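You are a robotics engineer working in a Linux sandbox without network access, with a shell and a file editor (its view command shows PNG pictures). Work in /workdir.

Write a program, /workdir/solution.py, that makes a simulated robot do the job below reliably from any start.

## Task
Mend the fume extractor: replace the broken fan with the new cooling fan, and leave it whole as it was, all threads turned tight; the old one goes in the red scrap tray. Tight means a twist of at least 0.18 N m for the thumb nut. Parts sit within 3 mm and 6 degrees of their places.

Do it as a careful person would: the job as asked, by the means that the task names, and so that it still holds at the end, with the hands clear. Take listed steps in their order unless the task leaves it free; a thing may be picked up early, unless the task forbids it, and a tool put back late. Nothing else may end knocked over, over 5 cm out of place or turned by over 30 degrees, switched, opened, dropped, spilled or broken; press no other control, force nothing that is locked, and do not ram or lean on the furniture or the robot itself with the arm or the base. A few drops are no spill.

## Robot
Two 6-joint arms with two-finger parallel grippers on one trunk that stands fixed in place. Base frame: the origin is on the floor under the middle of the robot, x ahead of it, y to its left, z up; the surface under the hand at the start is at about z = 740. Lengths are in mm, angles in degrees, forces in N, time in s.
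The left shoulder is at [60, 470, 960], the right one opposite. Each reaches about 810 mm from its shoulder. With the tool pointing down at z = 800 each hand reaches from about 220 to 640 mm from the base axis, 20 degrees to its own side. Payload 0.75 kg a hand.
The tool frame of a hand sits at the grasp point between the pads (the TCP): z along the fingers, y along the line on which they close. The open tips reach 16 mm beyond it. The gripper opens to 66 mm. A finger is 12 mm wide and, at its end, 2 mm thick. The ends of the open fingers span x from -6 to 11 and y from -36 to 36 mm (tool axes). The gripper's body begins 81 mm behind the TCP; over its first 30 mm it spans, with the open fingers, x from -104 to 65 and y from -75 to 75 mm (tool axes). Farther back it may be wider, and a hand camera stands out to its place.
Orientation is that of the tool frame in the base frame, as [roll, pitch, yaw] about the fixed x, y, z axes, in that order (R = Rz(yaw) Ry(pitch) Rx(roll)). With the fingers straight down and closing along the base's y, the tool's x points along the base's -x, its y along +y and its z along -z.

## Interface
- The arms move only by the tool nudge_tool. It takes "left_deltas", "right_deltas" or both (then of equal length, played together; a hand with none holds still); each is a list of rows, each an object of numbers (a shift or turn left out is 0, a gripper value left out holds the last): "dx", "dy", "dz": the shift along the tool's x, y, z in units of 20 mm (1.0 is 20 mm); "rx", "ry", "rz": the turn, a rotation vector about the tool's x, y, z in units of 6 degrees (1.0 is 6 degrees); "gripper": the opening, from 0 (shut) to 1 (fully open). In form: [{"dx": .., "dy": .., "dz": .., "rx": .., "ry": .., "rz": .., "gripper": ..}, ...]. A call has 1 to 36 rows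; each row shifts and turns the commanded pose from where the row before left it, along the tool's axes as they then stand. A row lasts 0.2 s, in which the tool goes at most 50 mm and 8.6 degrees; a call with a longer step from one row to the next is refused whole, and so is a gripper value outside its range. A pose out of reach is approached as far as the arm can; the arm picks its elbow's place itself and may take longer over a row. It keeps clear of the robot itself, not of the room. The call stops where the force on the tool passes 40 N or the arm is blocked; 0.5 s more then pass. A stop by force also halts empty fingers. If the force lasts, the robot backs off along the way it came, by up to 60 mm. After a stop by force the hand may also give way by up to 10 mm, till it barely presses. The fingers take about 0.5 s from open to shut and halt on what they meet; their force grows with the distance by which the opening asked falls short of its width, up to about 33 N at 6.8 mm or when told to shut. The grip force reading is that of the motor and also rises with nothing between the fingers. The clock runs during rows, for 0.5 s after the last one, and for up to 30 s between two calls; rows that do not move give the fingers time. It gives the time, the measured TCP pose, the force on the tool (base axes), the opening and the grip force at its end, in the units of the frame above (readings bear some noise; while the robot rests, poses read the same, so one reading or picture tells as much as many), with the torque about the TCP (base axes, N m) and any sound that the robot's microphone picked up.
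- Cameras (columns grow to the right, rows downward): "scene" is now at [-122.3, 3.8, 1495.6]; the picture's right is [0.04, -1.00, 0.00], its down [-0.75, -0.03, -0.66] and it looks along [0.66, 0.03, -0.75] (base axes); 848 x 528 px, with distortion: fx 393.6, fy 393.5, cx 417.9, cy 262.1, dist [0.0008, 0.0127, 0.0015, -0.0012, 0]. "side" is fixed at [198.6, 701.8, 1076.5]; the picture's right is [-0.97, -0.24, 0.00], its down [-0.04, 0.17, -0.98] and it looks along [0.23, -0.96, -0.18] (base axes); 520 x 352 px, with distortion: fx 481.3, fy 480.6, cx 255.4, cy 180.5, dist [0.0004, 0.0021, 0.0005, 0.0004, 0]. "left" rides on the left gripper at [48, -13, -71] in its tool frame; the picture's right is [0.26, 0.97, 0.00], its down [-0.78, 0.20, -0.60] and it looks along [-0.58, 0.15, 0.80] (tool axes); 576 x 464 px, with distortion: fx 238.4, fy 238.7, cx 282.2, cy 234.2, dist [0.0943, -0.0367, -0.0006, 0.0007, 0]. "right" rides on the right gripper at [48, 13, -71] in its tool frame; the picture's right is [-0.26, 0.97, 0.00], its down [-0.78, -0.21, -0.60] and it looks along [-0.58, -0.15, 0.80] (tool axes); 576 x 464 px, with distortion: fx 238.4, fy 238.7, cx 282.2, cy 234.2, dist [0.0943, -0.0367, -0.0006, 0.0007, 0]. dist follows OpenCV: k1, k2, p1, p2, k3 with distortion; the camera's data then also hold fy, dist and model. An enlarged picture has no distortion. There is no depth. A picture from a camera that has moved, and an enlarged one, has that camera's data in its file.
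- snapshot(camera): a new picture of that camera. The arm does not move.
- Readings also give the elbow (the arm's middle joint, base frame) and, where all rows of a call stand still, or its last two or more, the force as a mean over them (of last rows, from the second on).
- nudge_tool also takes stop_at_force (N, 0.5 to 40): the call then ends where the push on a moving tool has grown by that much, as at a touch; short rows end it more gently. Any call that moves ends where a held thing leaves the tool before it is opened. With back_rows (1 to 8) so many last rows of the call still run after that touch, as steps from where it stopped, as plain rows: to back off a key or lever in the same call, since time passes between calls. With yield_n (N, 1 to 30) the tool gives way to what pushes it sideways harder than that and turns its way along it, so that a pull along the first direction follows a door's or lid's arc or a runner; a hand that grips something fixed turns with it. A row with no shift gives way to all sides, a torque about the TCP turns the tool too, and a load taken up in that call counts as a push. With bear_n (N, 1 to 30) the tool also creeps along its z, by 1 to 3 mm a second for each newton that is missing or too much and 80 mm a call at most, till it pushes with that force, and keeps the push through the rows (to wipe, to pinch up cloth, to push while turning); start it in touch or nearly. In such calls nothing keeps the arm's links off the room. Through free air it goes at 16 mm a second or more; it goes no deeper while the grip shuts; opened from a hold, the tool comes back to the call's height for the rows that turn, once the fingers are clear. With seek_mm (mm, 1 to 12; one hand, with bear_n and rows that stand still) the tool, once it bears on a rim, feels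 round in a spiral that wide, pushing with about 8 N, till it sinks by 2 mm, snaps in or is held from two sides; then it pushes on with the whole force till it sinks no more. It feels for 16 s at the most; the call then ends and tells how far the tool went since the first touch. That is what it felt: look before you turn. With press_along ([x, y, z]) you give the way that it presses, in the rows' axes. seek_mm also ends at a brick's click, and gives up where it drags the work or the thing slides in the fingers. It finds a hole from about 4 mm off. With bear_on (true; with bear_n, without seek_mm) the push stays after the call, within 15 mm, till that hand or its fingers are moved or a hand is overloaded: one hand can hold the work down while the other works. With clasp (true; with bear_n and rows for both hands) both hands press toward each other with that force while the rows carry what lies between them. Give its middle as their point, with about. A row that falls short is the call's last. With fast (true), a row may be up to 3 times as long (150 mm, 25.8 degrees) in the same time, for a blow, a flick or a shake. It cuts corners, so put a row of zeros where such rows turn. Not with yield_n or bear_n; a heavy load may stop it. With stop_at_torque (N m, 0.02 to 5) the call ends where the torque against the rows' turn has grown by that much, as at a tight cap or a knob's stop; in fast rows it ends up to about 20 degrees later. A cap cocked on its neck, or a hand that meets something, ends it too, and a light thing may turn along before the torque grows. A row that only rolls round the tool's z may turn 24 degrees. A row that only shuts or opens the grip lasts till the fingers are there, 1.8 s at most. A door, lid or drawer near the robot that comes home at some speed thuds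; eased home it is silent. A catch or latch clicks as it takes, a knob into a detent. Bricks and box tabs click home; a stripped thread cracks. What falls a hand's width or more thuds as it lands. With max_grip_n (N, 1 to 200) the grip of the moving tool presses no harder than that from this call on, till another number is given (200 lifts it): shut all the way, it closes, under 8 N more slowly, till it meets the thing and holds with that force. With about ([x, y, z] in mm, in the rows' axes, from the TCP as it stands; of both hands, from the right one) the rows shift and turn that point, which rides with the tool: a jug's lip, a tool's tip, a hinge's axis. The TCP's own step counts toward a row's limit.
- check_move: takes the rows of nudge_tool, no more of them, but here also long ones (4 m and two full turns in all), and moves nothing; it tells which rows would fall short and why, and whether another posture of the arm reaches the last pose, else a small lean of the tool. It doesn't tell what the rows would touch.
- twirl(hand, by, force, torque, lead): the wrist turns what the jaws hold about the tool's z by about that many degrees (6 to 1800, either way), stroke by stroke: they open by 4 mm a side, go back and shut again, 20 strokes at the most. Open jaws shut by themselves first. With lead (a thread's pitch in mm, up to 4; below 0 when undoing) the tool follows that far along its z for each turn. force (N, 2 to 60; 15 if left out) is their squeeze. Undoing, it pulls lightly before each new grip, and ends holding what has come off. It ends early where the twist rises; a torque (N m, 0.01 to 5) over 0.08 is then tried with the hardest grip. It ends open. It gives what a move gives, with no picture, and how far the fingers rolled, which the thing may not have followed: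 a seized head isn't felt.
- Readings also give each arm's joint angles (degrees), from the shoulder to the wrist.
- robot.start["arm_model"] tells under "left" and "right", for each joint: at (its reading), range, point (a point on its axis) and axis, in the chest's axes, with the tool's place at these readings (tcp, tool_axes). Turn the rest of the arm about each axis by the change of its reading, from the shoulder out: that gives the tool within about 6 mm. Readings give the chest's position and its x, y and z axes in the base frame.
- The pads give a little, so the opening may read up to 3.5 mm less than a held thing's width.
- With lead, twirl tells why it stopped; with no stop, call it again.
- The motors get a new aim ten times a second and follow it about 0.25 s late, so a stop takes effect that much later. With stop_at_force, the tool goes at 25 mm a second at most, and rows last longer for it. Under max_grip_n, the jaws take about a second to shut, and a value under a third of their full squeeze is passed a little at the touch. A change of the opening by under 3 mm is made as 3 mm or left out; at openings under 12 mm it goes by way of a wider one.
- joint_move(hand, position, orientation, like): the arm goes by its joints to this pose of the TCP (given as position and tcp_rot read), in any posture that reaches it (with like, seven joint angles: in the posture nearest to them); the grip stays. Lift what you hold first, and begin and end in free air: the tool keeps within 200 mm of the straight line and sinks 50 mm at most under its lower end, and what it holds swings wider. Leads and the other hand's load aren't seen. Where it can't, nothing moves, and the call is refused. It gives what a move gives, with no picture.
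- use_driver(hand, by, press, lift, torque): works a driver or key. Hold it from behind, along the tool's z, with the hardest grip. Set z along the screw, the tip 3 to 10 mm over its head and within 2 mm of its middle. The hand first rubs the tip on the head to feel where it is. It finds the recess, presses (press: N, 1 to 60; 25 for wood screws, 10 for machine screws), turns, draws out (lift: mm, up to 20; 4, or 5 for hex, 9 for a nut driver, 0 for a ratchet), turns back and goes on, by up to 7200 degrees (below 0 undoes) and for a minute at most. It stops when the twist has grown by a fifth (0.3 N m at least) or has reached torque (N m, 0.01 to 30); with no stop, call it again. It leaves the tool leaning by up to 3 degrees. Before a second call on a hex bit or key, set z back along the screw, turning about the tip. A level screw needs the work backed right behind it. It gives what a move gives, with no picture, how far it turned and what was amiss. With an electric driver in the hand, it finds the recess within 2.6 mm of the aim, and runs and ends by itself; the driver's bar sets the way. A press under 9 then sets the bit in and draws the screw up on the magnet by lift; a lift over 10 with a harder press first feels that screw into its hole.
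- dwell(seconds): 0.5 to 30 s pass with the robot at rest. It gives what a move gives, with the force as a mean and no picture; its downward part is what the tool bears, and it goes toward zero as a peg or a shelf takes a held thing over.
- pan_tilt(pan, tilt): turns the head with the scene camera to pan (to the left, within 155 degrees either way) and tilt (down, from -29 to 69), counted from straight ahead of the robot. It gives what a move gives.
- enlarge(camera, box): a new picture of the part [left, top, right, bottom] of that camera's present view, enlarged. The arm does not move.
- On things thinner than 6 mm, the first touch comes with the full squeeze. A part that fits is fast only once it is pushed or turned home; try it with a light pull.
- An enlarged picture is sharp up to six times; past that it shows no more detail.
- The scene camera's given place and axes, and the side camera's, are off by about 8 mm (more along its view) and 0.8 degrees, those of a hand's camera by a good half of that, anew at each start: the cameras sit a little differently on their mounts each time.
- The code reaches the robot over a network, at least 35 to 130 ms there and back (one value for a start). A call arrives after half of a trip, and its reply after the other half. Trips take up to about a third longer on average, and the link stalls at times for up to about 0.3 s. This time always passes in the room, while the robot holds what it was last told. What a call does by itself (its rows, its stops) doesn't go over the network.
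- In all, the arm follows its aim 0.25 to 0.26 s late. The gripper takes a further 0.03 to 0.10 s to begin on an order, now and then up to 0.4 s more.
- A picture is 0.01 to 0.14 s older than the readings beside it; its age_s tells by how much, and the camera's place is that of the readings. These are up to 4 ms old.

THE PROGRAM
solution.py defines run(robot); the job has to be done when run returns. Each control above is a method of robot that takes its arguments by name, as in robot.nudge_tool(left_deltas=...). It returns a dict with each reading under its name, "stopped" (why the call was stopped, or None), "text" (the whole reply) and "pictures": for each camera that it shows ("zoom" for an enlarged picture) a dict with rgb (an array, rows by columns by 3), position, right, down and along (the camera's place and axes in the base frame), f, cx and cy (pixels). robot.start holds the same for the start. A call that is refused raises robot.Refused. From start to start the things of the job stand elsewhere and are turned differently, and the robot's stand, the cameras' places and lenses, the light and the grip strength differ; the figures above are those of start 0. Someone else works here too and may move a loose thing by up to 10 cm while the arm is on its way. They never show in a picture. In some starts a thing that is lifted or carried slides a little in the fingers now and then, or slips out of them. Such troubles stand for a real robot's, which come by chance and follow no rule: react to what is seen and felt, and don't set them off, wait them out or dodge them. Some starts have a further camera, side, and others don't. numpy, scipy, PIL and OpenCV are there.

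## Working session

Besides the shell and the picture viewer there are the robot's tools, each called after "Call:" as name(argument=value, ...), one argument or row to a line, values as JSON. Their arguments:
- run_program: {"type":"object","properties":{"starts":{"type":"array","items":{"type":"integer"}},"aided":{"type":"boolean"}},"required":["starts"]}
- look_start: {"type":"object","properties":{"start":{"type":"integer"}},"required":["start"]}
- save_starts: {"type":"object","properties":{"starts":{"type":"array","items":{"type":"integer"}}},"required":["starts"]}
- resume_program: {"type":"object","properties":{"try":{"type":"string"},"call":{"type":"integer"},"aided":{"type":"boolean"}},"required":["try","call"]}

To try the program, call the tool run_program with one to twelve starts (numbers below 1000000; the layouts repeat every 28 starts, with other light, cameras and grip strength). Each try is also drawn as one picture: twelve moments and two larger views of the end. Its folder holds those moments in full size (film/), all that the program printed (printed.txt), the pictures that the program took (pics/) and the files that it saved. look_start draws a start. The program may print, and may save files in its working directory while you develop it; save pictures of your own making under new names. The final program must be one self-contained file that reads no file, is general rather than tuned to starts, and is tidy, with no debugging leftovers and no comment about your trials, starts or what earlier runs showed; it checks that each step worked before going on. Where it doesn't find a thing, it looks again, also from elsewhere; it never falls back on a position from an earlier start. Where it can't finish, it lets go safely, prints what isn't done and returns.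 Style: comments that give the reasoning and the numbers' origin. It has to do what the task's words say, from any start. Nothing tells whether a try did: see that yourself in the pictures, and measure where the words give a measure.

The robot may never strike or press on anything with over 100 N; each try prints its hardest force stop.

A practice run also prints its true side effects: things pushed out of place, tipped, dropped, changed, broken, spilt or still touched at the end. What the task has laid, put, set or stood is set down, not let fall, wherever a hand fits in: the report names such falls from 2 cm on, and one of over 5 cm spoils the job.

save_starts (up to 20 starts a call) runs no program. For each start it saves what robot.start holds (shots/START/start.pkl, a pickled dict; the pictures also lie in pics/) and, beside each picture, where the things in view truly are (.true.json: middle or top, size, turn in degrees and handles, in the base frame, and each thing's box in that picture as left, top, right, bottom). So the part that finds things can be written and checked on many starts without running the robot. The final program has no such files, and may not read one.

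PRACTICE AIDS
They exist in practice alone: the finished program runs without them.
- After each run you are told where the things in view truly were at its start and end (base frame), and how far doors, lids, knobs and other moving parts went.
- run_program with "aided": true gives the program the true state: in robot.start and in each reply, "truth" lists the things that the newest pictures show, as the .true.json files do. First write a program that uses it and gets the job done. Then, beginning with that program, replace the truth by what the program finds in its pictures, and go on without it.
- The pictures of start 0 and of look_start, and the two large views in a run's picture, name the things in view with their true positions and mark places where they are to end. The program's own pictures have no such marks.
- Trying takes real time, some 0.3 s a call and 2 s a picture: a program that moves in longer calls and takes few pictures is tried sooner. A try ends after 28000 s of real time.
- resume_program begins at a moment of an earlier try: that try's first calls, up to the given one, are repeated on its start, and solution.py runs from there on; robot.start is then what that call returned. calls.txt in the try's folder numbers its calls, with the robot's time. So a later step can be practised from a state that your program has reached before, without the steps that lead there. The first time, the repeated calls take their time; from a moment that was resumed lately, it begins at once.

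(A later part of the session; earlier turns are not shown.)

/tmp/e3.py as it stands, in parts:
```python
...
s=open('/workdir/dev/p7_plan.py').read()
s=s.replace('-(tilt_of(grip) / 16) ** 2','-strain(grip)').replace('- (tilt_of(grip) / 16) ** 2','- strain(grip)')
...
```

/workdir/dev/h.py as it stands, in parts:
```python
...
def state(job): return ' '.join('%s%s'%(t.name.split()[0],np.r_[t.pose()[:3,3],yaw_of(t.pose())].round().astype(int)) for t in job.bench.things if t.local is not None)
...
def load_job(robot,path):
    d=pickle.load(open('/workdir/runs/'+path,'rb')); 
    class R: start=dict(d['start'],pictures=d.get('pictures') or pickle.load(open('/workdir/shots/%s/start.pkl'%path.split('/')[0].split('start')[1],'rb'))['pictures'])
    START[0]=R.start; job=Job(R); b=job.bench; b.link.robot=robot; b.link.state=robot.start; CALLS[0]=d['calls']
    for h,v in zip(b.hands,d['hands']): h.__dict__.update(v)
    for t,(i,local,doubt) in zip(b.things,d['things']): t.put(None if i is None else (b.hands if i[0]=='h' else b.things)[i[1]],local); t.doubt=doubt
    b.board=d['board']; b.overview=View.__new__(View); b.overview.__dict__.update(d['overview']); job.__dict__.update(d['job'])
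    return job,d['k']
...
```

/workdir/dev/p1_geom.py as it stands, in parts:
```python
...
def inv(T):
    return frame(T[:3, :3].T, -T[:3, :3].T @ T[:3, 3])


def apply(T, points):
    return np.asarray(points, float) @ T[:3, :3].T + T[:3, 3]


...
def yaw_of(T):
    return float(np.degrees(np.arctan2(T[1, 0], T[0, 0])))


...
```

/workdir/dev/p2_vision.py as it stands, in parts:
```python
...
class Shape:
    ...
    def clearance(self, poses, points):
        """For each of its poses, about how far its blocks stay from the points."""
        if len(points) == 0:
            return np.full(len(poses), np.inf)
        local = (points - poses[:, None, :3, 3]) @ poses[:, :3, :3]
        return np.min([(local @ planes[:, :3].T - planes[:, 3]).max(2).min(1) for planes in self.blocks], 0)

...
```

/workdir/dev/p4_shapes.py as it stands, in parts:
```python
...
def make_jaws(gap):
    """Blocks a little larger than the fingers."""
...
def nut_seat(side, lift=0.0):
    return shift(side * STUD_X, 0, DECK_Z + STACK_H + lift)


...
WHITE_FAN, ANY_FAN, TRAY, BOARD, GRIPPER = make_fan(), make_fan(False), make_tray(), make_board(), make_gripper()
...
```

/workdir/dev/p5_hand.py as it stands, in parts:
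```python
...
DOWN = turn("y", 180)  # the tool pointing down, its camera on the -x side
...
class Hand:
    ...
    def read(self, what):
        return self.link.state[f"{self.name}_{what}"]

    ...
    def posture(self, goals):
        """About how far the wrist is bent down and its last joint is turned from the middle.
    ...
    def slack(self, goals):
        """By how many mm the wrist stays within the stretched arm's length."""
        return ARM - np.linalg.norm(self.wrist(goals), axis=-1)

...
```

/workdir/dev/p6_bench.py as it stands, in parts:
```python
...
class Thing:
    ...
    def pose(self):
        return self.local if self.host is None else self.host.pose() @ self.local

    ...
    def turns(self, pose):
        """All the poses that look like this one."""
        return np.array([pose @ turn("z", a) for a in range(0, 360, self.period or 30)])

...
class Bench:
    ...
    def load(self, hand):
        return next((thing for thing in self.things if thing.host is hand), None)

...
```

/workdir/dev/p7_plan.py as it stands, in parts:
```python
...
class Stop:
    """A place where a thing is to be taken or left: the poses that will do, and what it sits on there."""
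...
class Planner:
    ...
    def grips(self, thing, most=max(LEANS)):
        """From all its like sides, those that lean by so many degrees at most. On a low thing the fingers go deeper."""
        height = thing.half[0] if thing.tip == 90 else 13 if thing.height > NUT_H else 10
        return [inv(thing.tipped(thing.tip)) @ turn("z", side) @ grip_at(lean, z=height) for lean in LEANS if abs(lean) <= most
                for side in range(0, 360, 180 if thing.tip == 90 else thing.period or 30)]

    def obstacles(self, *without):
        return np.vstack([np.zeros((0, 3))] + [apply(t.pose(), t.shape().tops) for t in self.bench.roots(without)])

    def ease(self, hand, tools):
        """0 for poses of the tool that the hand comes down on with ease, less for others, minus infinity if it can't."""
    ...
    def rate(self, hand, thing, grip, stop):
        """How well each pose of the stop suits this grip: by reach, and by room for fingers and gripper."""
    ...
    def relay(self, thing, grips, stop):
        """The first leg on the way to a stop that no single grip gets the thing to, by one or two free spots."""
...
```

```bash
cd /workdir/dev; cat h.py; cat x6.txt; cat build.sh; cat l.sh; cat lib.py; cat t51.py
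```

```text
# ---- development harness
import pickle, json, os, traceback, sys
np.set_printoptions(precision=1, suppress=True, linewidth=220)
def tw(T): v=twist(T); v[3:]=np.degrees(v[3:]); return v
CALLS=[0]; TRUTH={}; LOG=open('log.txt','w'); NOW=[0]; NV=[0]
def log(*a): print('[%d %.0f]'%(CALLS[0],NOW[0]),*a,file=LOG,flush=True)
_call=Link.call
def _counted(self,name,**a):
    CALLS[0]+=1
    r=_call(self,name,**a); NOW[0]=self.state['time_s']
    for t in r.get('truth',[]):
        if 'centre' in t and 'yaw' in t and not any(w in t['name'] for w in ('leaflet','cloth')): TRUTH.setdefault(CALLS[0],[]).append((t['name'].split()[-1] if 'broken' not in t['name'] else 'broken',[int(c) for c in t['centre']],t['yaw'],t['tilt']))
    if name=='nudge_tool':
        h='left' if 'left_deltas' in a else 'right'; rows=a[h+'_deltas']
        extra=[l for l in r['text'].split('\n') if l and not l.startswith(('left','right','chest','head','time','stops so far'))]; extra=[e.replace('; the commanded pose is now the measured one','') for e in extra]
        log(' ',h[0],len(rows),[round(x['gripper']*66) for x in rows if 'gripper' in x] or '',np.array(r[h+'_position']),'F',np.array(r[h+'_wrist_force']),'Tz',r[h+'_torque'][2],'gap',r[h+'_finger_gap'],'grip %.0f'%r[h+'_finger_force'] if r[h+'_finger_force']>3 else '','q6 %.1f'%r[h+'_joint angles'][-1] if abs(r[h+'_torque'][2])>0.12 else '',extra or '')
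        if extra and not any(w in str(extra) for w in ('torque grew','first touch','stopped in row')): print('!',CALLS[0],str(extra)[:80])
    return r
Link.call=_counted
_sight=sight
def sight(view,plain,full,guess,reach,spread,*a,**k):
    f=_sight(view,plain,full,guess,reach,spread,*a,**k); fr=sys._getframe(1)
    t=fr.f_locals.get('part') or (fr.f_locals.get('load') if fr.f_locals.get('load') is not None and reach==6 else fr.f_locals.get('thing'))
    if fr.f_code.co_name=='watch_cover': t=fr.f_locals['piece' if reach==8 else 'base']
    if fr.f_code.co_name=='recognise': RECO.append((f.count,round(f.share,2),int(np.degrees(np.arccos(np.clip(f.pose[2,2],-1,1)))),int(f.pose[2,3]))); return f
    log('   fit',fr.f_code.co_name,getattr(t,'name',''),'%.2f'%f.share,f.count,tw(inv(guess)@f.pose))
    if f.share<0.7 and fr.f_code.co_name!='search' or KEEP:
        NV[0]+=1
        pickle.dump(dict(pic=dict(rgb=view.rgb,f=view.f[0],fy=view.f[1],cx=view.c[0],cy=view.c[1],dist=view.dist,position=view.pose[:3,3],right=view.pose[:3,0],down=view.pose[:3,1],along=view.pose[:3,2]),hiders=[(s.blocks,p) for s,p in view.hiders],full=full.__dict__,plain=plain.__dict__,guess=guess,pose=f.pose,reach=reach,spread=spread),open('v%04d_%d.pkl'%(CALLS[0],NV[0]),'wb'))
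    return f
KEEP=False; RECO=[]
def _wrap(cls,name,after=None):
    f=getattr(cls,name)
    def g(self,*a,**k):
        if after is None: log(name,*[x.name for x in a if hasattr(x,'name')])
        r=f(self,*a,**k)
        if after: after(self,a,r)
        return r
    setattr(cls,name,g)
for n in ('grasp','release','set_down','land','slide','survey','tighten','spin_on','lift','stand_back','retrieve','put_on_studs'): _wrap(Job,n)
_wrap(Hand,'fix',lambda h,a,r:log('   err',h.name,np.degrees(h.error[:6]),h.error[6:]))
_wrap(Hand,'find_fingers',lambda h,a,r:log('   fingers',r,tw(h.mount)))
_wrap(Job,'nut_lift',lambda j,a,r:log('   LIFT %.1f'%r,(inv(nut_seat(a[1]))@j.bench.nuts[a[1]].local)[:2,3]))
_wrap(Planner,'choose',lambda p,a,r:log('   choose',a[0].name,r and (r[0].name,'lean %.0f'%np.degrees(np.arcsin(-r[1][2,0])),[np.r_[P[:3,3],yaw_of(P)] for P in r[2]])))
_wrap(Planner,'working_pose',lambda p,a,r:log('   working',r is not None and np.r_[r[:2,3],yaw_of(r)]))
_wrap(Hand,'seek')
_wrap(Job,'land',lambda j,a,r:log('   LANDED',j.bench.load(a[0]).name,(inv(j.bench.base.pose()@a[1])@j.bench.load(a[0]).pose())[:3,3]-[0,0,a[2]]))
_wrap(Bench,'find_load',lambda b,a,r:log('   load',tw(inv(DOWN)@a[2].local)[:3]*[-1,1,-1],'tilt %.0f'%tilt_of(a[2].local)))
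SEEN={}
def _obs(b,a,r):
    if CALLS[0] in TRUTH:
        new=[t for t in TRUTH[CALLS[0]] if t[0] not in ('board',) and t not in SEEN.get(t[0],[])]
        for n in set(t[0] for t in new): SEEN[n]=[t for t in TRUTH[CALLS[0]] if t[0]==n]
        if new: log('   T',' '.join('%s%s/%g/%g'%(t[0],str(t[1]).replace(' ',''),t[2],t[3]) for t in new))
_wrap(Bench,'look',_obs); _wrap(Job,'watch_cover',lambda j,a,r:(log('   rel',tw(inv(j.bench.base.pose()@a[0].seat)@a[0].pose())),_obs(j,a,r)))
def _reco(b,a,r):
    view,t,pt=a; NV[0]+=1; _obs(b,a,r); log('   RECO',t.name,pt,r is not None and np.r_[apply(r,t.height/2*UP),yaw_of(r),np.degrees(np.arccos(np.clip(r[2,2],-1,1)))],sorted(RECO)[::-1][:9:4]); RECO.clear()
    pickle.dump(dict(pic=dict(rgb=view.rgb,f=view.f[0],fy=view.f[1],cx=view.c[0],cy=view.c[1],dist=view.dist,position=view.pose[:3,3],right=view.pose[:3,0],down=view.pose[:3,1],along=view.pose[:3,2]),hiders=[(s.blocks,p) for s,p in view.hiders],full=t.shape().__dict__,name=t.name,point=pt,pose=shift(*pt) if r is None else r),open('r%04d.pkl'%CALLS[0],'wb'))
_rec=Bench.recognise; _wrap(Bench,"recognise",_reco)
# saboteur: lets go of a carried thing in mid-move
SAB={}; STEP=[0]; JOB=[None]; _play=Hand.play
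def _sab(self,path,opening=None,**o):
    b=JOB[0].bench if JOB[0] else None; t=b and b.load(self); k=STEP[0]
    if SAB.get(k) and t is not None and t is not b.base and not any(np.isscalar(e) for e in path) and sys._getframe(2).f_code.co_name!='comes_off':
        if SAB[k]>len(path): SAB[k]-=len(path)
        else:
            n=SAB.pop(k); log('SABOTAGE',t.name,sys._getframe(2).f_code.co_name); print('[sab %s %d]'%(t.name,CALLS[0]),end=' ')
            if n>2: _play(self,path[:n-2])
            plan=[];aim=self.aim
            for e in path[max(n-2,0):n+2]: plan+=self.rows(aim,e); aim=e
            rows=[r for r,_ in plan]; rows[min(1,len(rows)-1)]['gripper']=min(1,(self.gap()+9)/66); rows+=[{'dx':0.0}]*4+[{'gripper':(self.gap()-8)/66}]
            self.link.call('nudge_tool',**{self.name+'_deltas':rows[:36]}); self.rebase(); raise Trouble('sabotage')
    return _play(self,path,opening,**o)
Hand.play=_sab
def state(job): return ' '.join('%s%s'%(t.name.split()[0],np.r_[t.pose()[:3,3],yaw_of(t.pose())].round().astype(int)) for t in job.bench.things if t.local is not None)
def save(job,k):
    b=job.bench; b.link.call('dwell',seconds=0.5); idx=lambda h:None if h is None else ('h',b.hands.index(h)) if isinstance(h,Hand) else ('t',b.things.index(h))
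    o=b.overview
    pickle.dump(dict(k=k,calls=CALLS[0],pictures={n:dict(p,rgb=np.asarray(p['rgb'])//255) for n,p in START[0]['pictures'].items() if n in ('left','right')},start={n:v for n,v in START[0].items() if n!='pictures'},hands=[{n:v for n,v in h.__dict__.items() if n not in('link','chain','camera')} for h in b.hands],things=[(idx(t.host),t.local,t.doubt) for t in b.things],board=b.board,overview=o.__dict__,job={n:v for n,v in job.__dict__.items() if n not in('bench','plan')}),open('ck%d.pk'%k,'wb'))
START=[None]
def load_job(robot,path):
    d=pickle.load(open('/workdir/runs/'+path,'rb')); 
    class R: start=dict(d['start'],pictures=d.get('pictures') or pickle.load(open('/workdir/shots/%s/start.pkl'%path.split('/')[0].split('start')[1],'rb'))['pictures'])
    START[0]=R.start; job=Job(R); b=job.bench; b.link.robot=robot; b.link.state=robot.start; CALLS[0]=d['calls']
    for h,v in zip(b.hands,d['hands']): h.__dict__.update(v)
    for t,(i,local,doubt) in zip(b.things,d['things']): t.put(None if i is None else (b.hands if i[0]=='h' else b.things)[i[1]],local); t.doubt=doubt
    b.board=d['board']; b.overview=View.__new__(View); b.overview.__dict__.update(d['overview']); job.__dict__.update(d['job'])
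    return job,d['k']
def run_steps(robot,path=None,last=99,pre=None):
    if path: job,first=load_job(robot,path)
    else: job,first=Job(robot),0; START[0]=robot.start
    PRE=[pre] if pre else []
    for k,(name,step) in list(enumerate(job.steps()))[first:last]:
        log('STEP',k,name); STEP[0]=k; JOB[0]=job
        def logged():
            try:
                if PRE: PRE.pop()(job); raise Trouble('pre')
                return step()
            except Exception: log(traceback.format_exc()); print('(%d)'%CALLS[0],end=' '); raise
        rec=Job.recover
        def lrec():
            try: return rec(job)
            except Exception: log(traceback.format_exc()); print('(%d)'%CALLS[0],end=' '); raise
        job.recover=lrec
        try: job.attempt(logged); del job.recover
        except Exception as e:
            print('FAILED',k,name,CALLS[0],repr(e)); log(traceback.format_exc()); print(state(job))
            try: job.give_up()
            except Exception as e: print('give_up crashed',repr(e))
            return job
        save(job,k+1); log('DONE',state(job)); log('CK %d@%d'%(k+1,CALLS[0]))
    print('all done',CALLS[0]); return job
def pre(job):
    n=job.bench.nuts[-1]; n.put(None,shift(316,-116,870)); job.bench.drop(n)
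    for h in job.bench.hands: h.rebase()
def run(robot): run_steps(robot,'071_start312/ck2.pk',3,pre)
#!/bin/bash
# usage: build.sh 'python code for run' -> solution.py = program parts + harness + that code
cd /workdir
(cat dev/p[0-9]_*.py dev/h.py; echo; echo "$1") > solution.py
python3 -c "import ast;ast.parse(open('/workdir/solution.py').read())"
#!/bin/bash
# l.sh run from to [drop-regex]
awk -F'[][ ]' -v a=$2 -v b=$3 '/^\[/{p=($2>=a && $2<=b)} p' /workdir/runs/$1/log.txt | grep -v "^ \|^Trace\|^$\|^During" | grep -v "${4:-zzzz}" | sed 's/  */ /g; s/array//g; s/<run_path>.//' | cut -c1-${W:-150}
import glob,pickle,sys,json
from scipy.spatial import ConvexHull
for f in sorted(glob.glob('/workdir/dev/p[0-9]_*.py')): exec(compile(open(f).read(),f,'exec'))
np.set_printoptions(precision=2, suppress=True, linewidth=200)
sys.path.insert(0,'/workdir/dev')
from mont import mont
def ld(f): return pickle.load(open(glob.glob(f)[0],'rb'))
def draw(view, items, zoom=1, crop=True):
    im=cv2.resize(view.rgb[:,:,::-1],None,fx=zoom,fy=zoom,interpolation=cv2.INTER_CUBIC).copy()
    allp=[]
    for shape,pose in items:
        pts,pix,nrm,con,sl=visible_edges(view,shape,inv(view.pose)@pose)
        if len(pts)==0: continue
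        off,st=edge_candidates(view,pix,nrm,con,3)
        ok=np.any((st>0)&(np.abs(off)<3*np.hypot(.35,sl*view.f[0]/np.median(pts[:,2]))[:,None]),1)
        for p,o in zip(pix,ok):
            q=((p+.5)*zoom-.5)
            cv2.circle(im,tuple(np.round(q*16).astype(int)),20,(0,255,0) if o else (255,0,255),-1,cv2.LINE_AA,4)
        allp.append(pix*zoom)
    if crop and allp:
        p=np.vstack(allp); a=np.maximum(p.min(0)-30,0).astype(int); b=(p.max(0)+30).astype(int)
        im=im[a[1]:b[1],a[0]:b[0]]
    return im
def rectify(view, pose, z, hx, hy, s=6):
    x,y=np.meshgrid(np.arange(-hx*s,hx*s+1)/s,-np.arange(-hy*s,hy*s+1)/s)
    P=apply(pose,np.stack([x,y,np.full(x.shape,z)],-1))
    im=cv2.remap(view.rgb,view.project(P).astype(np.float32),None,cv2.INTER_CUBIC)[:,:,::-1].copy()
    for k in range(-(hx//10)*10,hx+1,10):
        cv2.line(im,((k+hx)*s,0),((k+hx)*s,8),(0,255,255),1); cv2.putText(im,str(k),((k+hx)*s-8,20),0,.35,(0,255,255),1)
    for k in range(-(hy//10)*10,hy+1,10):
        cv2.line(im,(0,(hy-k)*s),(8,(hy-k)*s),(0,255,255),1); cv2.putText(im,str(k),(10,(hy-k)*s+4),0,.35,(0,255,255),1)
    return im
def tcp(r,h): return shift(*r[h+'_position'])@turn('xyz',r[h+'_tcp_rot'])
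def tw(T): v=twist(T); v[3:]=np.degrees(v[3:]); return v
def lv(f):
    d=ld(f); v=View(d['pic'])
    for blocks,p in d.get('hiders',[]):
        s=Shape(); s.blocks=blocks; v.hiders.append((s,p))
    return v,d
def last(): return sorted(glob.glob('/workdir/runs/*'))[-1]
from t50 import *
out=[]
for d in sorted(glob.glob('/workdir/runs/0[67]*_start*')):
    if int(os.path.basename(d)[:3]) not in (61,62,64,67,68,70,71,63,65,66): continue
    best=(1e9,)
    for f in glob.glob(d+'/pics/*t.json'):
        T=tool(f[:-4]+'png')
        if T[2,3]<830:
            u=unit(-T[[0,2],2]); lat=(T[0,3]-178)*u[1]-(min(T[2,3],790)-20-860)*u[0]
            if lat<best[0]: best=(lat,os.path.basename(d),os.path.basename(f),T[:3,3].round(),T[:3,2].round(2))
    out.append(best)
for b in sorted(out,key=lambda b:b[0])[:16]: print(*b)
print(len(out))
```

```bash
cd /workdir/dev; grep -n "CK \|STEP\|choose\|SABOT\|stopped\|force" ../runs/074_start329/log.txt | awk -F: '$1>0' | sed 's/  */ /g; s/array//g' | cut -c1-220 | tail -50; cat ../runs/074_start329/printed.txt | tail -20
```

```text
736:[339 658] choose cover ('left', 'lean 0', [([443.6, 331.9, 748. , 134.4]), ([425.5, 172.7, 788. , 161.3])])
789:[369 702] CK 9@369
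790:[369 702] STEP 9 screw on the first nut
791:[369 702] choose thumb nut None
792:[369 702] choose cover ('left', 'lean 0', [([425.5, 172.7, 788. , 161.3]), ([451.4, 327.7, 748. , 135.4])])
793:[369 702] choose thumb nut ('left', 'lean -40', [([325.8, 252.6, 748. , 31.1]), ([324.2, 312.8, 748. , -14.6])])
810:[381 722] l 5 [324.3 253.2 781.4] F [-1.5 3.2 3.3] Tz 0.09 gap 37.3 ['stopped in row 5 (left hand): the force on the tool passed its limit at 45 N (the readings are from after the stop)']
832: hand.move(thing.pose() @ grip, step=6, force=TOUCHING)
840: raise Trouble(f"the {self.name} hand was stopped: {stopped}")
841:<run_path>.Trouble: the left hand was stopped: stopped in row 5 (left hand): the force on the tool passed its limit at 45 N (the readings are from after the stop); the commanded pose is now the measured one
852:[386 730] choose thumb nut None
853:[386 730] choose cover ('left', 'lean 0', [([424.9, 172.9, 788. , 161.3]), ([451.4, 327.7, 748. , 135.4])])
854:[386 730] choose thumb nut ('left', 'lean -40', [([325.9, 252.6, 748. , 31.1]), ([324.2, 312.8, 748. , -14.6])])
866:[394 746] l 5 [323.8 252.6 782.1] F [-2.3 2.5 5.3] Tz 0.09 gap 37.6 ['stopped in row 5 (left hand): the force on the tool passed its limit at 46 N (the readings are from after the stop)']
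888: hand.move(thing.pose() @ grip, step=6, force=TOUCHING)
896: raise Trouble(f"the {self.name} hand was stopped: {stopped}")
897:<run_path>.Trouble: the left hand was stopped: stopped in row 5 (left hand): the force on the tool passed its limit at 46 N (the readings are from after the stop); the commanded pose is now the measured one
908:[399 754] choose thumb nut None
909:[399 754] choose cover ('left', 'lean 0', [([424.6, 172.7, 788. , 161.4]), ([451.4, 327.7, 748. , 135.4])])
910:[399 754] choose thumb nut ('left', 'lean -36', [([325.8, 252.5, 748. , 31.1]), ([324.2, 312.8, 748. , -14.6])])
919:[405 770] l 5 [323.9 252.5 781.7] F [-1.5 2.2 5.3] Tz 0.0 gap 37.1 ['stopped in row 5 (left hand): the force on the tool passed its limit at 45 N (the readings are from after the stop)']
941: hand.move(thing.pose() @ grip, step=6, force=TOUCHING)
949: raise Trouble(f"the {self.name} hand was stopped: {stopped}")
950:<run_path>.Trouble: the left hand was stopped: stopped in row 5 (left hand): the force on the tool passed its limit at 45 N (the readings are from after the stop); the commanded pose is now the measured one
961:[410 777] choose thumb nut None
962:[410 777] choose cover ('left', 'lean 0', [([425. , 172.7, 788. , 161.3]), ([451.4, 327.7, 748. , 135.4])])
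963:[410 777] choose thumb nut ('left', 'lean -40', [([325.8, 252.5, 748. , 31.1]), ([324.2, 312.8, 748. , -14.6])])
973:[416 793] l 6 [323.6 252.6 781. ] F [-2. 1.7 3.8] Tz 0.05 gap 37.6 ['stopped in row 6 (left hand): the force on the tool passed its limit at 44 N (the readings are from after the stop)']
995: hand.move(thing.pose() @ grip, step=6, force=TOUCHING)
1003: raise Trouble(f"the {self.name} hand was stopped: {stopped}")
1004:<run_path>.Trouble: the left hand was stopped: stopped in row 6 (left hand): the force on the tool passed its limit at 44 N (the readings are from after the stop); the commanded pose is now the measured one
1015:[421 800] choose thumb nut None
1016:[421 800] choose cover ('left', 'lean 0', [([424.9, 172.6, 788. , 161.3]), ([451.4, 327.7, 748. , 135.4])])
1017:[421 800] choose thumb nut ('left', 'lean -40', [([325.9, 252.5, 748. , 31.1]), ([324.2, 312.8, 748. , -14.6])])
1027:[427 816] l 6 [324.2 252.5 781.8] F [-2.5 1.3 3.3] Tz 0.07 gap 37.1 ['stopped in row 6 (left hand): the force on the tool passed its limit at 45 N (the readings are from after the stop)']
1049: hand.move(thing.pose() @ grip, step=6, force=TOUCHING)
1057: raise Trouble(f"the {self.name} hand was stopped: {stopped}")
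1058:<run_path>.Trouble: the left hand was stopped: stopped in row 6 (left hand): the force on the tool passed its limit at 45 N (the readings are from after the stop); the commanded pose is now the measured one
1069:[432 823] choose thumb nut None
1070:[432 823] choose cover ('left', 'lean 0', [([425. , 172.6, 788. , 161.3]), ([451.4, 327.7, 748. , 135.4])])
1071:[432 823] choose thumb nut ('left', 'lean -40', [([325.9, 252.4, 748. , 31.1]), ([324.2, 312.8, 748. , -14.6])])
1101:[449 854] choose thumb nut ('left', 'lean 0', [([325.5, 312.4, 748. , -14.4]), ([363.4, 193.4, 835. , -78.7])])
1311:[581 1030] CK 10@581
1312:[581 1030] STEP 10 screw on the second nut
1313:[581 1030] choose thumb nut ('left', 'lean 0', [([556.7, 245.6, 748. , 53.3]), ([475.7, 156.5, 835. , 39. ])])
1523:[718 1216] CK 11@718
1524:[718 1216] STEP 11 slide the extractor back
1552:[737 1251] CK 12@737
1553:[737 1251] STEP 12 check the work
1562:[743 1254] CK 13@743
{2: 28, 3: 15, 7: 39}
[sab thumb nut 77] (80) Try 1 failed, since sabotage.
The thumb nut has slipped out of the hand.
[sab thumb nut 132] ! 134 ['heard: thud']
(135) Try 1 failed, since sabotage.
The thumb nut has slipped out of the hand.
[sab new fan 263] (266) Try 1 failed, since sabotage.
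(382) Try 1 failed, since the left hand was stopped: stopped in row 5 (left hand): the force on the tool passed its limit at 45 N (the readings are from after the stop); the commanded pose is now the measured one.
(395) Try 2 failed, since the left hand was stopped: stopped in row 5 (left hand): the force on the tool passed its limit at 46 N (the readings are from after the stop); the commanded pose is now the measured one.
(406) Try 3 failed, since the left hand was stopped: stopped in row 5 (left hand): the force on the tool passed its limit at 45 N (the readings are from after the stop); the commanded pose is now the measured one.
(417) Try 4 failed, since the left hand was stopped: stopped in row 6 (left hand): the force on the tool passed its limit at 44 N (the readings are from after the stop); the commanded pose is now the measured one.
(428) Try 5 failed, since the left hand was stopped: stopped in row 6 (left hand): the force on the tool passed its limit at 45 N (the readings are from after the stop); the commanded pose is now the measured one.
all done 743
```

```bash
cd /workdir/dev; W=200 ./l.sh 074_start329 369 386; ls ../runs/074_start329/pics | sed -n 1,5p; ls ../runs/074_start329/pics | awk -F_ '$1>=370 && $1<=386'; cat p4_shapes.py | sed -n 1,205p | grep -n "GRIPPER\|make_jaws" -A14 | sed -n 1,90p
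```

```text
[369 702] DONE extractor[425 173 748 161] scrap[ 614 -122 748 83] cover[425 173 788 161] new[450 165 788 71] broken[ 616 -122 754 38] sound[401 181 788 161] thumb[559 247 748 53] thumb[326 253 748 31]
[369 702] CK 9@369
[369 702] STEP 9 screw on the first nut
[369 702] choose thumb nut None
[369 702] choose cover ('left', 'lean 0', [([425.5, 172.7, 788. , 161.3]), ([451.4, 327.7, 748. , 135.4])])
[369 702] choose thumb nut ('left', 'lean -40', [([325.8, 252.6, 748. , 31.1]), ([324.2, 312.8, 748. , -14.6])])
[369 702] grasp left thumb nut
[370 711] r 12 [ 298.5 -423.6 978.9] F [4.5 0.2 0.2] Tz -0.03 gap 61.7 
[372 715] l 15 [38] [324.3 255.5 900. ] F [ 4.4 -1.9 -1.3] Tz -0.09 gap 38.0 
[373 717] l 7 [323.1 253. 823.4] F [0.1 0.5 2.8] Tz -0.15 gap 38.0 q6 41.6 
[374 717] fit look thumb nut 1.00 56 [ 0.5 -0.9 -0.8 0. 0.1 -0. ]
[374 717] err left [-0.5 -0.1 -0.4 1.9 -1.9 3.5] [-5.8 9.1 -1.8]
[374 717] T shroud[420,165,800]/-19/0 filter[420,165,818]/-19/0 grille[420,165,830]/-19/0
[375 719] l 6 [320.9 252.9 787.6] F [-3.4 2. 3.3] Tz -0.14 gap 38.0 q6 36.7 
[376 719] fit look thumb nut 1.00 56 [ 0.2 0.2 0.1 0.2 0.1 -0. ]
[376 719] err left [-0.5 -0.1 -0.5 1.9 -1.9 3.4] [-5.9 9. -2. ]
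[377 720] l 2 [323.6 251.6 787. ] F [-2.3 1.1 2.7] Tz -0.11 gap 37.8 
[378 720] fit look thumb nut 1.00 60 [-0.1 -0.3 -0.3 0. 0.1 0. ]
[378 720] err left [-0.5 -0.1 -0.4 1.9 -1.9 3.5] [-5.9 9. -1.8]
[379 721] l 2 [323.1 252.4 786.7] F [-2.8 2.1 1. ] Tz 0.1 gap 38.0 
[380 721] fit look thumb nut 1.00 60 [ 0.3 0.1 -0.1 0.1 0.1 -0. ]
[380 721] err left [-0.5 -0.1 -0.4 1.9 -1.8 3.4] [-5.9 9. -1.8]
[381 722] l 5 [324.3 253.2 781.4] F [-1.5 3.2 3.3] Tz 0.09 gap 37.3 ['stopped in row 5 (left hand): the force on the tool passed its limit at 45 N (the readings are from after the stop)']
[382 724] Traceback (most recent call last):
Trouble: the left hand was stopped: stopped in row 5 (left hand): the force on the tool passed its limit at 45 N (the readings are from after the stop); the commanded pose is now the measured one
[382 724] stand_back
[383 725] l 2 [38] [324.1 253.7 781.6] F [-3.6 1.4 -0.2] Tz 0.1 gap 38.2 
[384 729] l 16 [309. 416. 979.7] F [ 4.6 -1.1 0. ] Tz 0.01 gap 38.3 
[385 730] survey
[386 730] fit survey extractor 0.88 587 [ 0.6 0. 0.7 -0.1 -0.3 0. ]
[386 730] fit survey scrap tray 0.68 200 [-0. -0.5 0.4 1.9 0.9 0. ]
[386 730] fit survey thumb nut 0.88 58 [-1.8 1.2 0.3 1. 2.4 -0. ]
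[386 730] fit survey thumb nut 0.89 59 [-0. 0.2 -0.5 0.2 0.5 0. ]
[386 730] retrieve
[386 730] choose thumb nut None
[386 730] choose cover ('left', 'lean 0', [([424.9, 172.9, 788. , 161.3]), ([451.4, 327.7, 748. , 135.4])])
[386 730] choose thumb nut ('left', 'lean -40', [([325.9, 252.6, 748. , 31.1]), ([324.2, 312.8, 748. , -14.6])])
[386 730] grasp left thumb nut
000_left.json
000_left.png
000_right.json
000_right.png
000_scene.json
372_left.json
372_left.png
376_left.json
376_left.png
380_left.json
380_left.png
382_left.json
382_left.png
384_left.json
384_left.png
173:def make_jaws(gap):
174-    """Blocks a little larger than the fingers."""
175-    shape = Shape()
176-    for s in SIDES:
177-        rims = ((TIP + 0.7, -3, 8.3, -0.7, 3), (-14, -14.5, 15, 2, 16.5), (-32, -21, 20, 3.5, 25))
178-        shape.hull([(x, s * (gap / 2 + y), z) for z, *xy in rims for x in xy[:2] for y in xy[2:]])
179-        shape.hull([(x, s * (gap / 2 + y), z) for x in (-25, 27) for y in (2, 32) for z in (-32, -81)])
180-    return shape
181-
182-
183-def make_gripper():
184-    """The gripper's body as the robot's data give it, and a housing round its camera."""
185-    shape = Shape()
186-    shape.hull([(x, y, z) for x in (-104, 65) for y in (-75, 75) for z in (-81, -230)])
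187-    shape.hull([(x, y, z) for x in (25, 75) for y in (-35, 35) for z in (-52, -110)])
--
204:WHITE_FAN, ANY_FAN, TRAY, BOARD, GRIPPER = make_fan(), make_fan(False), make_tray(), make_board(), make_gripper()
205-TUMBLED_NUT, TUMBLED_FAN = make_tumbled_nut(), make_tumbled_fan()
```

View /workdir/runs/074_start329/pics/380_left.png

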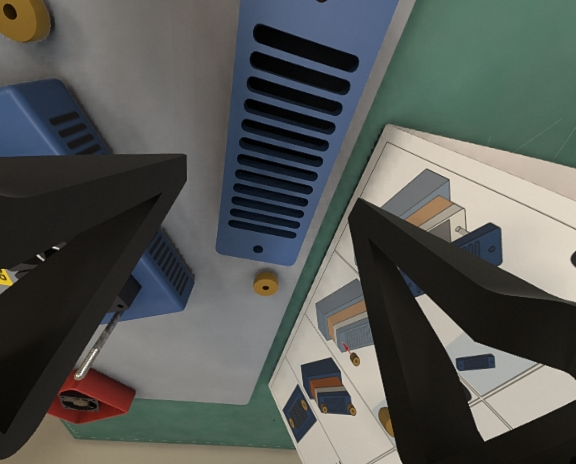

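```bash
cd /workdir/dev; ls ../runs/074_start329/pics | grep -E "^(37|38|39)" | tr '\n' ' '; ls ../runs/074_start329/ ../runs/074_start329/film | tr '\n' ' '; cat ../runs/074_start329/pics/380_left.json; sed -n 183,205p p4_shapes.py; sed -n 1,60p p4_shapes.py
```

```text
372_left.json 372_left.png 376_left.json 376_left.png 380_left.json 380_left.png 382_left.json 382_left.png 384_left.json 384_left.png 389_left.json 389_left.png 393_zoom.json 393_zoom.png 394_zoom.json 394_zoom.png 396_zoom.json 396_zoom.png 397_zoom.json 397_zoom.png ../runs/074_start329/: calls.txt ck1.pk ck10.pk ck11.pk ck12.pk ck13.pk ck2.pk ck3.pk ck4.pk ck5.pk ck6.pk ck7.pk ck8.pk ck9.pk film film.png log.txt pics printed.txt r0087.pkl r0142.pkl r0156.pkl r0170.pkl r0184.pkl solution.py v0249_6.pkl v0269_10.pkl v0269_11.pkl v0269_12.pkl v0269_13.pkl v0269_14.pkl v0269_7.pkl v0269_8.pkl v0269_9.pkl v0285_15.pkl v0285_16.pkl v0285_17.pkl v0338_18.pkl v0355_19.pkl v0358_20.pkl v0364_21.pkl v0386_22.pkl v0399_23.pkl v0410_24.pkl v0421_25.pkl v0432_26.pkl v0738_27.pkl  ../runs/074_start329/film: 00_0s.png 01_60s.png 02_109s.png 03_165s.png 04_211s.png 05_310s.png 06_392s.png 07_543s.png 08_671s.png 09_927s.png 10_1085s.png 11_1254s.png {"position": [400.8, 352.4, 927.5], "right": [0.5851, 0.8107, 0.0202], "down": [0.6657, -0.4943, 0.559], "along": [0.4631, -0.3137, -0.8289], "f": 238.4, "cx": 282.2, "cy": 234.2, "fy": 238.7, "dist": [0.0943, -0.0367, -0.0006, 0.0007, 0], "model": "radial", "age_s": 0.039}def make_gripper():
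    """The gripper's body as the robot's data give it, and a housing round its camera."""
    shape = Shape()
    shape.hull([(x, y, z) for x in (-104, 65) for y in (-75, 75) for z in (-81, -230)])
    shape.hull([(x, y, z) for x in (25, 75) for y in (-35, 35) for z in (-52, -110)])
    return shape


def turned_over(height):
    return shift(z=height) @ turn("x", 180)


def nut_seat(side, lift=0.0):
    return shift(side * STUD_X, 0, DECK_Z + STACK_H + lift)


def fan_seat(side, lift=0.0):
    return shift(side * FAN_X, 0, DECK_Z + lift)


BASE, STACK, PLAIN_STACK, NUT = make_base(), make_stack(), make_stack(False), make_nut()
WHITE_FAN, ANY_FAN, TRAY, BOARD, GRIPPER = make_fan(), make_fan(False), make_tray(), make_board(), make_gripper()
TUMBLED_NUT, TUMBLED_FAN = make_tumbled_nut(), make_tumbled_fan()


# ----------------------------------------------------------------------------------------------
# The things. Sizes were measured in close pictures. Each frame has its origin under the middle
# of the thing, z up, and x along its length.
# ----------------------------------------------------------------------------------------------

BOARD_Z = 748.0  # the bench at 740 and the 8 mm parts board on it
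DECK_Z = 40.0  # top of the extractor's base, where the fans and the shroud stand
STACK_H = 47.0  # shroud 24, filter 13, grille 10
STUD_X, STUD_TOP = 65.0, 99.0
FAN_X, FAN_H = 25.5, 20.0
SIDES = (-1, 1)
SQUARE = ((1, 1), (-1, 1), (-1, -1), (1, -1))
NUT_H, NUT_R = 14.0, 12.5
TRAY_FLOOR = 4.0
BOARD_HALF = np.array([320.0, 150.0])
TIP = 16.0  # the fingertips reach this far beyond the TCP
PAD = np.array([2.5, 0.0, 9.0])  # the middle of the patch where a finger touches, in the tool frame


def make_base():
    shape = Shape()
    # a 180 x 84 mm box with edges rounded to 4 mm
    for z in (36.0, 5.0):
        for s in (-1, 1):
            shape.rod((-86, 38 * s, z), (86, 38 * s, z), 4, BLUE, 4, 0.15 if z > 20 else 0.7)
            shape.rod((86 * s, -38, z), (86 * s, 38, z), 4, BLUE, 4, 0.15 if z > 20 else 0.7)
    corners = [(86 * sx, 38 * sy, z) for sx in (-1, 1) for sy in (-1, 1) for z in (5.0, 36.0)]
    for low, high in zip(corners[::2], corners[1::2]):
        shape.rod(low, high, 4, BLUE, 4, 0.15)
    shape.block(90, 42, 4, 0, DECK_Z)
    ways = unit([w for w in np.ndindex(3, 3, 3) if w != (1, 1, 1)] - np.ones(3))
    shape.blocks[0] = np.c_[ways, np.max(ways @ np.transpose(corners), 1) + 3.9]
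    for side in SIDES:
        shape.circle(21.5, DECK_Z, DULL, centre=(side * FAN_X, 0))  # the vent under a fan
        shape.block(3, 3, 3, DECK_Z, STUD_TOP, centre=(side * STUD_X, 0))
    return shape


def make_layer(height, contrast, side="top"):
    """What shroud, filter and grille have in common: the outline, and the holes for the studs."""
    shape = Shape()
    shape.ring(76, 29, 5.7, height, contrast, side, slack=0.15)
    for s in SIDES:
        shape.circle(3.35, height, DARK, centre=(s * STUD_X, 0), step=1.8)
    shape.block(76, 29, 5.7, 0, height)
    return shape


def make_shroud():
    shape = make_layer(24, WARM, "rim")
    shape.ring(76, 29, 5.7, 0, WARM, "above", slack=0.15)
    for side in SIDES:
        shape.circle(22.25, 24, DARK, centre=(side * FAN_X, 0))
    return shape


def make_filter():
    shape = make_layer(13, LIGHT)
```

```bash
cd /workdir/runs/074_start329; sed -n 372,386p calls.txt | cut -c1-160; python3 - <<'E'
import glob,json
for f in sorted(glob.glob('pics/*_left.json')):
    d=json.load(open(f)); 
    if d['position'][2]<850 and abs(d['position'][1]-253)<70 and d['position'][0]<400: print(f,d['position'],d['along'])
E
```

```text
372 715.0 s nudge_tool
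373 716.9 s nudge_tool
374 717.0 s snapshot
375 718.8 s nudge_tool
376 718.9 s snapshot
377 719.9 s nudge_tool
378 719.9 s snapshot
379 720.9 s nudge_tool
380 721.0 s snapshot
381 722.5 s nudge_tool
382 723.8 s joint_move
383 725.3 s nudge_tool
384 729.1 s nudge_tool
385 729.8 s joint_move
386 729.9 s enlarge
```

```bash
cd /workdir/runs/074_start329; python3 - <<'E'
import glob,json
for f in sorted(glob.glob('pics/*_left.json'),key=lambda s:int(s.split('/')[1].split('_')[0])):
    d=json.load(open(f)); n=int(f.split('/')[1].split('_')[0])
    if 405<n<520: print(n,d['position'],d['along'])
E
```

```text
414 [338.5, 253.1, 908.8] [-0.1634, 0.0183, -0.9864]
416 [337.1, 252.8, 872.8] [-0.1737, 0.0177, -0.9846]
418 [338.9, 252.1, 872.5] [-0.1628, 0.014, -0.9865]
420 [338.9, 252.4, 872.4] [-0.1687, 0.0185, -0.9855]
429 [338.8, 253.6, 909.2] [-0.1591, 0.0176, -0.9871]
431 [338.7, 251.2, 873.9] [-0.1657, 0.013, -0.986]
433 [338.5, 251.4, 873.3] [-0.1669, 0.0165, -0.9858]
443 [335.5, 247.4, 908.2] [-0.1318, 0.0809, -0.9879]
445 [335.3, 246.7, 872.8] [-0.1275, 0.0741, -0.9891]
455 [338.1, 253.7, 907.7] [-0.1683, 0.0173, -0.9856]
457 [338.6, 251.7, 874.1] [-0.1664, 0.0119, -0.986]
466 [338.9, 253.5, 908.3] [-0.1657, 0.0172, -0.986]
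468 [338.2, 252.3, 874.3] [-0.1701, 0.0109, -0.9854]
478 [340.1, 253.3, 907.9] [-0.1699, 0.013, -0.9854]
480 [337.4, 252.5, 873.6] [-0.1708, 0.0121, -0.9852]
484 [340.3, 255.6, 865.7] [-0.165, 0.0064, -0.9862]
487 [344.5, 300.3, 877.6] [-0.1202, 0.1346, -0.9835]
492 [347.9, 300.0, 877.5] [-0.1231, 0.1473, -0.9814]
495 [283.3, 286.0, 893.4] [0.5202, 0.2925, -0.8023]
497 [283.1, 286.6, 858.0] [0.5173, 0.2875, -0.8061]
501 [282.2, 286.8, 853.8] [0.5065, 0.2935, -0.8108]
503 [327.1, 218.5, 993.4] [0.4596, -0.319, -0.8289]
505 [324.9, 213.8, 953.3] [0.4581, -0.3067, -0.8343]
507 [324.2, 214.2, 944.3] [0.4632, -0.3063, -0.8317]
509 [325.3, 215.9, 942.8] [0.4648, -0.3, -0.833]
511 [324.9, 215.5, 941.2] [0.4646, -0.3035, -0.832]
519 [325.9, 215.7, 932.6] [0.4535, -0.3035, -0.838]
```

```bash
cd /workdir/runs/074_start329; python3 - <<'E'
import cv2,numpy as np
a=[cv2.imread('pics/%s_left.png'%n) for n in (414,420)]
cv2.imwrite('/tmp/a.png',np.hstack(a))
E
ls pics | awk -F_ '$1>=420 && $1<=428'
```

```text
420_left.json
420_left.png
426_zoom.json
426_zoom.png
```

View /tmp/a.png

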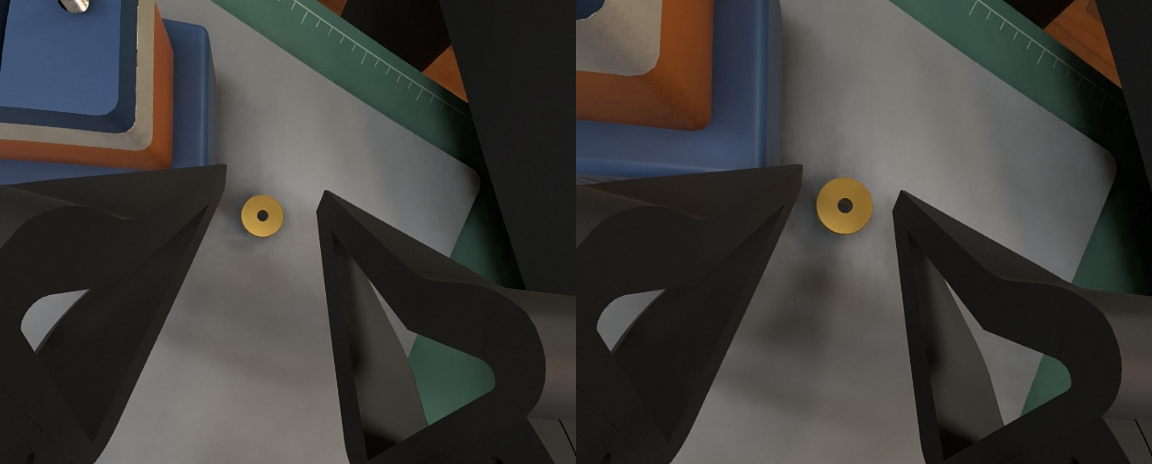

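```bash
cd /workdir/dev; cat t50.py | head -30; grep -n "def clearance" -A22 p2_vision.py; grep -n "tops" p2_vision.py p4_shapes.py p6_bench.py | head -20; grep -ln "load_job" t*.py
```

```text
from held import *
C=np.array([(x,y,z) for x in (-104,65) for y in (-75,75) for z in (-81,-230)]+[(x,y,z) for x in (25,75) for y in (-35,35) for z in (-52,-110)],float)
def clear(T,C=C,edge=(178,0,860)):
    a=np.radians(np.arange(0,91,15)); n=np.c_[np.cos(a),0*a,np.sin(a)]
    return ((apply(T,C)-edge)@n.T).min(0).max()
def tool(f):
    d=json.load(open(f[:-3]+'json')); side=1 if 'left' in f else -1
    P=frame(np.stack([d['right'],d['down'],d['along']],1),d['position'])
    return P@inv(shift(48,-13*side,-71)@turn('xyz',[-36.64,0,90-14.84*side]))
if __name__=='__main__':
    d='/workdir/runs/072_start312'
    print(open(d+'/calls.txt').read()[-300:])
    for f in sorted(glob.glob(d+'/pics/*t.png')):
        T=tool(f)
        if T[2,3]<850: print(os.path.basename(f),T[:3,3].round(),'z',T[:3,2].round(2),'x',T[:3,0].round(2),'clear %.0f'%clear(T))
167:    def clearance(self, poses, points):
168-        """For each of its poses, about how far its blocks stay from the points."""
169-        if len(points) == 0:
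170-            return np.full(len(poses), np.inf)
171-        local = (points - poses[:, None, :3, 3]) @ poses[:, :3, :3]
172-        return np.min([(local @ planes[:, :3].T - planes[:, 3]).max(2).min(1) for planes in self.blocks], 0)
173-
174-    def joined(self, other, pose=np.eye(4)):
175-        """This shape with another one that stands at `pose` in it."""
176-        both, edges, rods = Shape(), other.edges.copy(), other.rods.copy()
177-        for rows in (edges, rods):
178-            rows[:, :12] = (rows[:, :12].reshape(-1, 3) @ pose[:3, :3].T).reshape(-1, 12)
179-            rows[:, :3] += pose[:3, 3]
180-        both.edges, both.rods = np.vstack([self.edges, edges]), np.vstack([self.rods, rods])
181-        both.blocks = self.blocks + [(planes * [1, 1, 1, -1]) @ inv(pose) * [1, 1, 1, -1] for planes in other.blocks]
182-        both.tops, both.repeat = np.vstack([self.tops, apply(pose, other.tops)]), max(self.repeat, other.repeat)
183-        return both
184-
185-    def edges_from(self, eye):
186-        rows = [self.edges]
187-        to_eye, along, radius = eye - self.rods[:, :3], self.rods[:, 3:6], self.rods[:, 16:]
188-        across = to_eye - along * np.sum(to_eye * along, 1, keepdims=True)
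189-        near = np.minimum(radius / np.maximum(np.linalg.norm(across, axis=1, keepdims=True), 1e-6), 0.9)
p2_vision.py:120:        self.tops = np.zeros((0, 3))  # points on its upper faces, which a hand must keep clear of
p2_vision.py:156:            self.tops = np.vstack([self.tops, np.c_[xy, np.full(len(xy), z1)]])
p2_vision.py:182:        both.tops, both.repeat = np.vstack([self.tops, apply(pose, other.tops)]), max(self.repeat, other.repeat)
p6_bench.py:25:        self.half, self.height = shape.tops[:, :2].max(0), shape.tops[:, 2].max()
p6_bench.py:59:        tops = self.shape().tops
p6_bench.py:60:        return apply(self.pose(), np.vstack([tops, tops * [1, 1, 0]]))[:, 2].max()
p6_bench.py:209:        points = self.board_points(100, cell) + 0.7 * thing.shape().tops[:, 2].max() * UP
p6_bench.py:277:        slides = [load.local @ shift(z=-down) for down in np.arange(8, load.shape().tops[:, 2].max() - 4, 8)]
```

```bash
cd /workdir/dev; sed -n 145,166p p2_vision.py; cat > t52.py <<'E'
import os,sys,types,glob
os.chdir('/tmp')
for f in sorted(glob.glob('/workdir/dev/p[0-9]_*.py'))+['/workdir/dev/h.py']: exec(compile(open(f).read(),f,'exec'))
class R: start={}
def job_at(path):
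    job,k=load_job(R,path); 
    d=pickle.load(open('/workdir/runs/'+path,'rb')); job.bench.link.state=d['start']
    return job
if __name__=='__main__':
    job=job_at('074_start329/ck9.pk'); b=job.bench; p=job.plan; nut=b.nuts[1]; base=b.base
    print(state(job))
    stop=Stop(nut.turns(base.pose()@nut_seat(1)),base); h=b.hands[0]
    for g in p.grips(nut,0):
        T=nut.pose()@g; others=p.obstacles(nut,None)
        print('yaw',round(yaw_of(T@DOWN)),'ease',p.ease(h,T[None]),'posture',h.posture(T[None]),'slack',h.slack(T),'room',make_jaws(38).clearance(T[None],others),'above',GRIPPER.clearance(T[None],others),'stop',p.rate(h,nut,g,stop).max())
    h,g,poses=p.relay(nut,p.grips(nut,0),stop); T=poses[0]@g; print(T)
    print('room',make_jaws(38).clearance(T[None],others),'above',GRIPPER.clearance(T[None],others))
    loc=apply(inv(T),others); print(loc[np.argsort(-loc[:,1])[:0]]); m=(loc[:,2]<-60)&(np.abs(loc[:,1])<110); print(loc[m][np.argsort(np.abs(loc[m][:,1]))][:20])
E
python3 t52.py
```

```text
        points = along_line(start, end, step)
        rest = np.r_[unit(np.subtract(end, start)), np.zeros(6), contrast, slack, radius]
        self.rods = np.vstack([self.rods, np.c_[points, np.tile(rest, (len(points), 1))]])

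    def block(self, half_x, half_y, radius, z0, z1, centre=(0, 0)):
        a = np.arange(16) * np.pi / 8
        out = np.c_[np.cos(a), np.sin(a)]
        reach = np.abs(out) @ [half_x - radius, half_y - radius] + radius + out @ np.array(centre, float)
        self.blocks.append(np.vstack([np.c_[out, np.zeros(16), reach], [0, 0, 1, z1], [0, 0, -1, -z0]]))
        for inset in np.arange(0, min(half_x, half_y), 14.0):
            xy = outline(half_x - inset, half_y - inset, max(radius - inset, 0), 12.0, centre)[0]
            self.tops = np.vstack([self.tops, np.c_[xy, np.full(len(xy), z1)]])

    def hull(self, points):
        self.blocks.append(np.unique(ConvexHull(points).equations.round(6), axis=0) * [1, 1, 1, -1])

    def grown(self, by):
        """Its blocks alone, larger by so many mm all round."""
        shape = Shape()
        shape.blocks = [planes + [0, 0, 0, by] for planes in self.blocks]
        return shape

extractor[425 173 748 161] scrap[ 614 -122  748   83] cover[425 173 788 161] new[450 165 788  71] broken[ 616 -122  754   38] sound[401 181 788 161] thumb[559 247 748  53] thumb[326 253 748  31]
yaw 31 ease [-0.1] posture (array([37.3]), array([70.5])) slack 250.62879608757845 room [-7.6] above [1.] stop -0.0007585954678579965
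yaw 61 ease [-0.2] posture (array([37.2]), array([100.5])) slack 251.91843627487515 room [-7.7] above [1.] stop -0.0007585954678580013
yaw 91 ease [-0.4] posture (array([37.]), array([130.6])) slack 253.08602001695618 room [-1.9] above [-10.4] stop -0.000758595467858003
yaw 121 ease [-inf] posture (array([36.9]), array([160.7])) slack 253.81616464719082 room [10.7] above [-16.] stop -0.000758595467858002
yaw 151 ease [-inf] posture (array([36.9]), array([-169.1])) slack 253.91018729396956 room [11.] above [-16.] stop -0.0007585954678580013
yaw -179 ease [-0.4] posture (array([37.]), array([-138.9])) slack 253.34242079642576 room [4.1] above [-4.6] stop -0.0007585954678579965
yaw -149 ease [-0.2] posture (array([37.1]), array([-108.8])) slack 252.26757347921944 room [-5.2] above [1.] stop -0.0007585954678580068
yaw -119 ease [-0.1] posture (array([37.3]), array([-78.7])) slack 250.97666144871533 room [-7.7] above [1.] stop -0.0007585954678579905
yaw -89 ease [-0.] posture (array([37.4]), array([-48.8])) slack 249.81601165864646 room [-6.2] above [1.] stop -0.0007585954678580053
yaw -59 ease [-0.] posture (array([37.5]), array([-19.])) slack 249.0940732883647 room [6.2] above [1.] stop -0.0007585954678580061
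yaw -29 ease [-0.] posture (array([37.5]), array([10.8])) slack 249.00132262096622 room [11.] above [1.] stop -0.0007585954678579905
yaw 1 ease [-0.] posture (array([37.4]), array([40.6])) slack 249.56215470175545 room [0.3] above [1.] stop -0.0007585954678580068
[[ -0.4  -0.9  -0.3 329.5]
 [ -0.7   0.5  -0.6 259.4]
 [  0.6   0.   -0.8 763.3]
 [  0.    0.    0.    1. ]]
room [2.2] above [12.]
[]
[]
```

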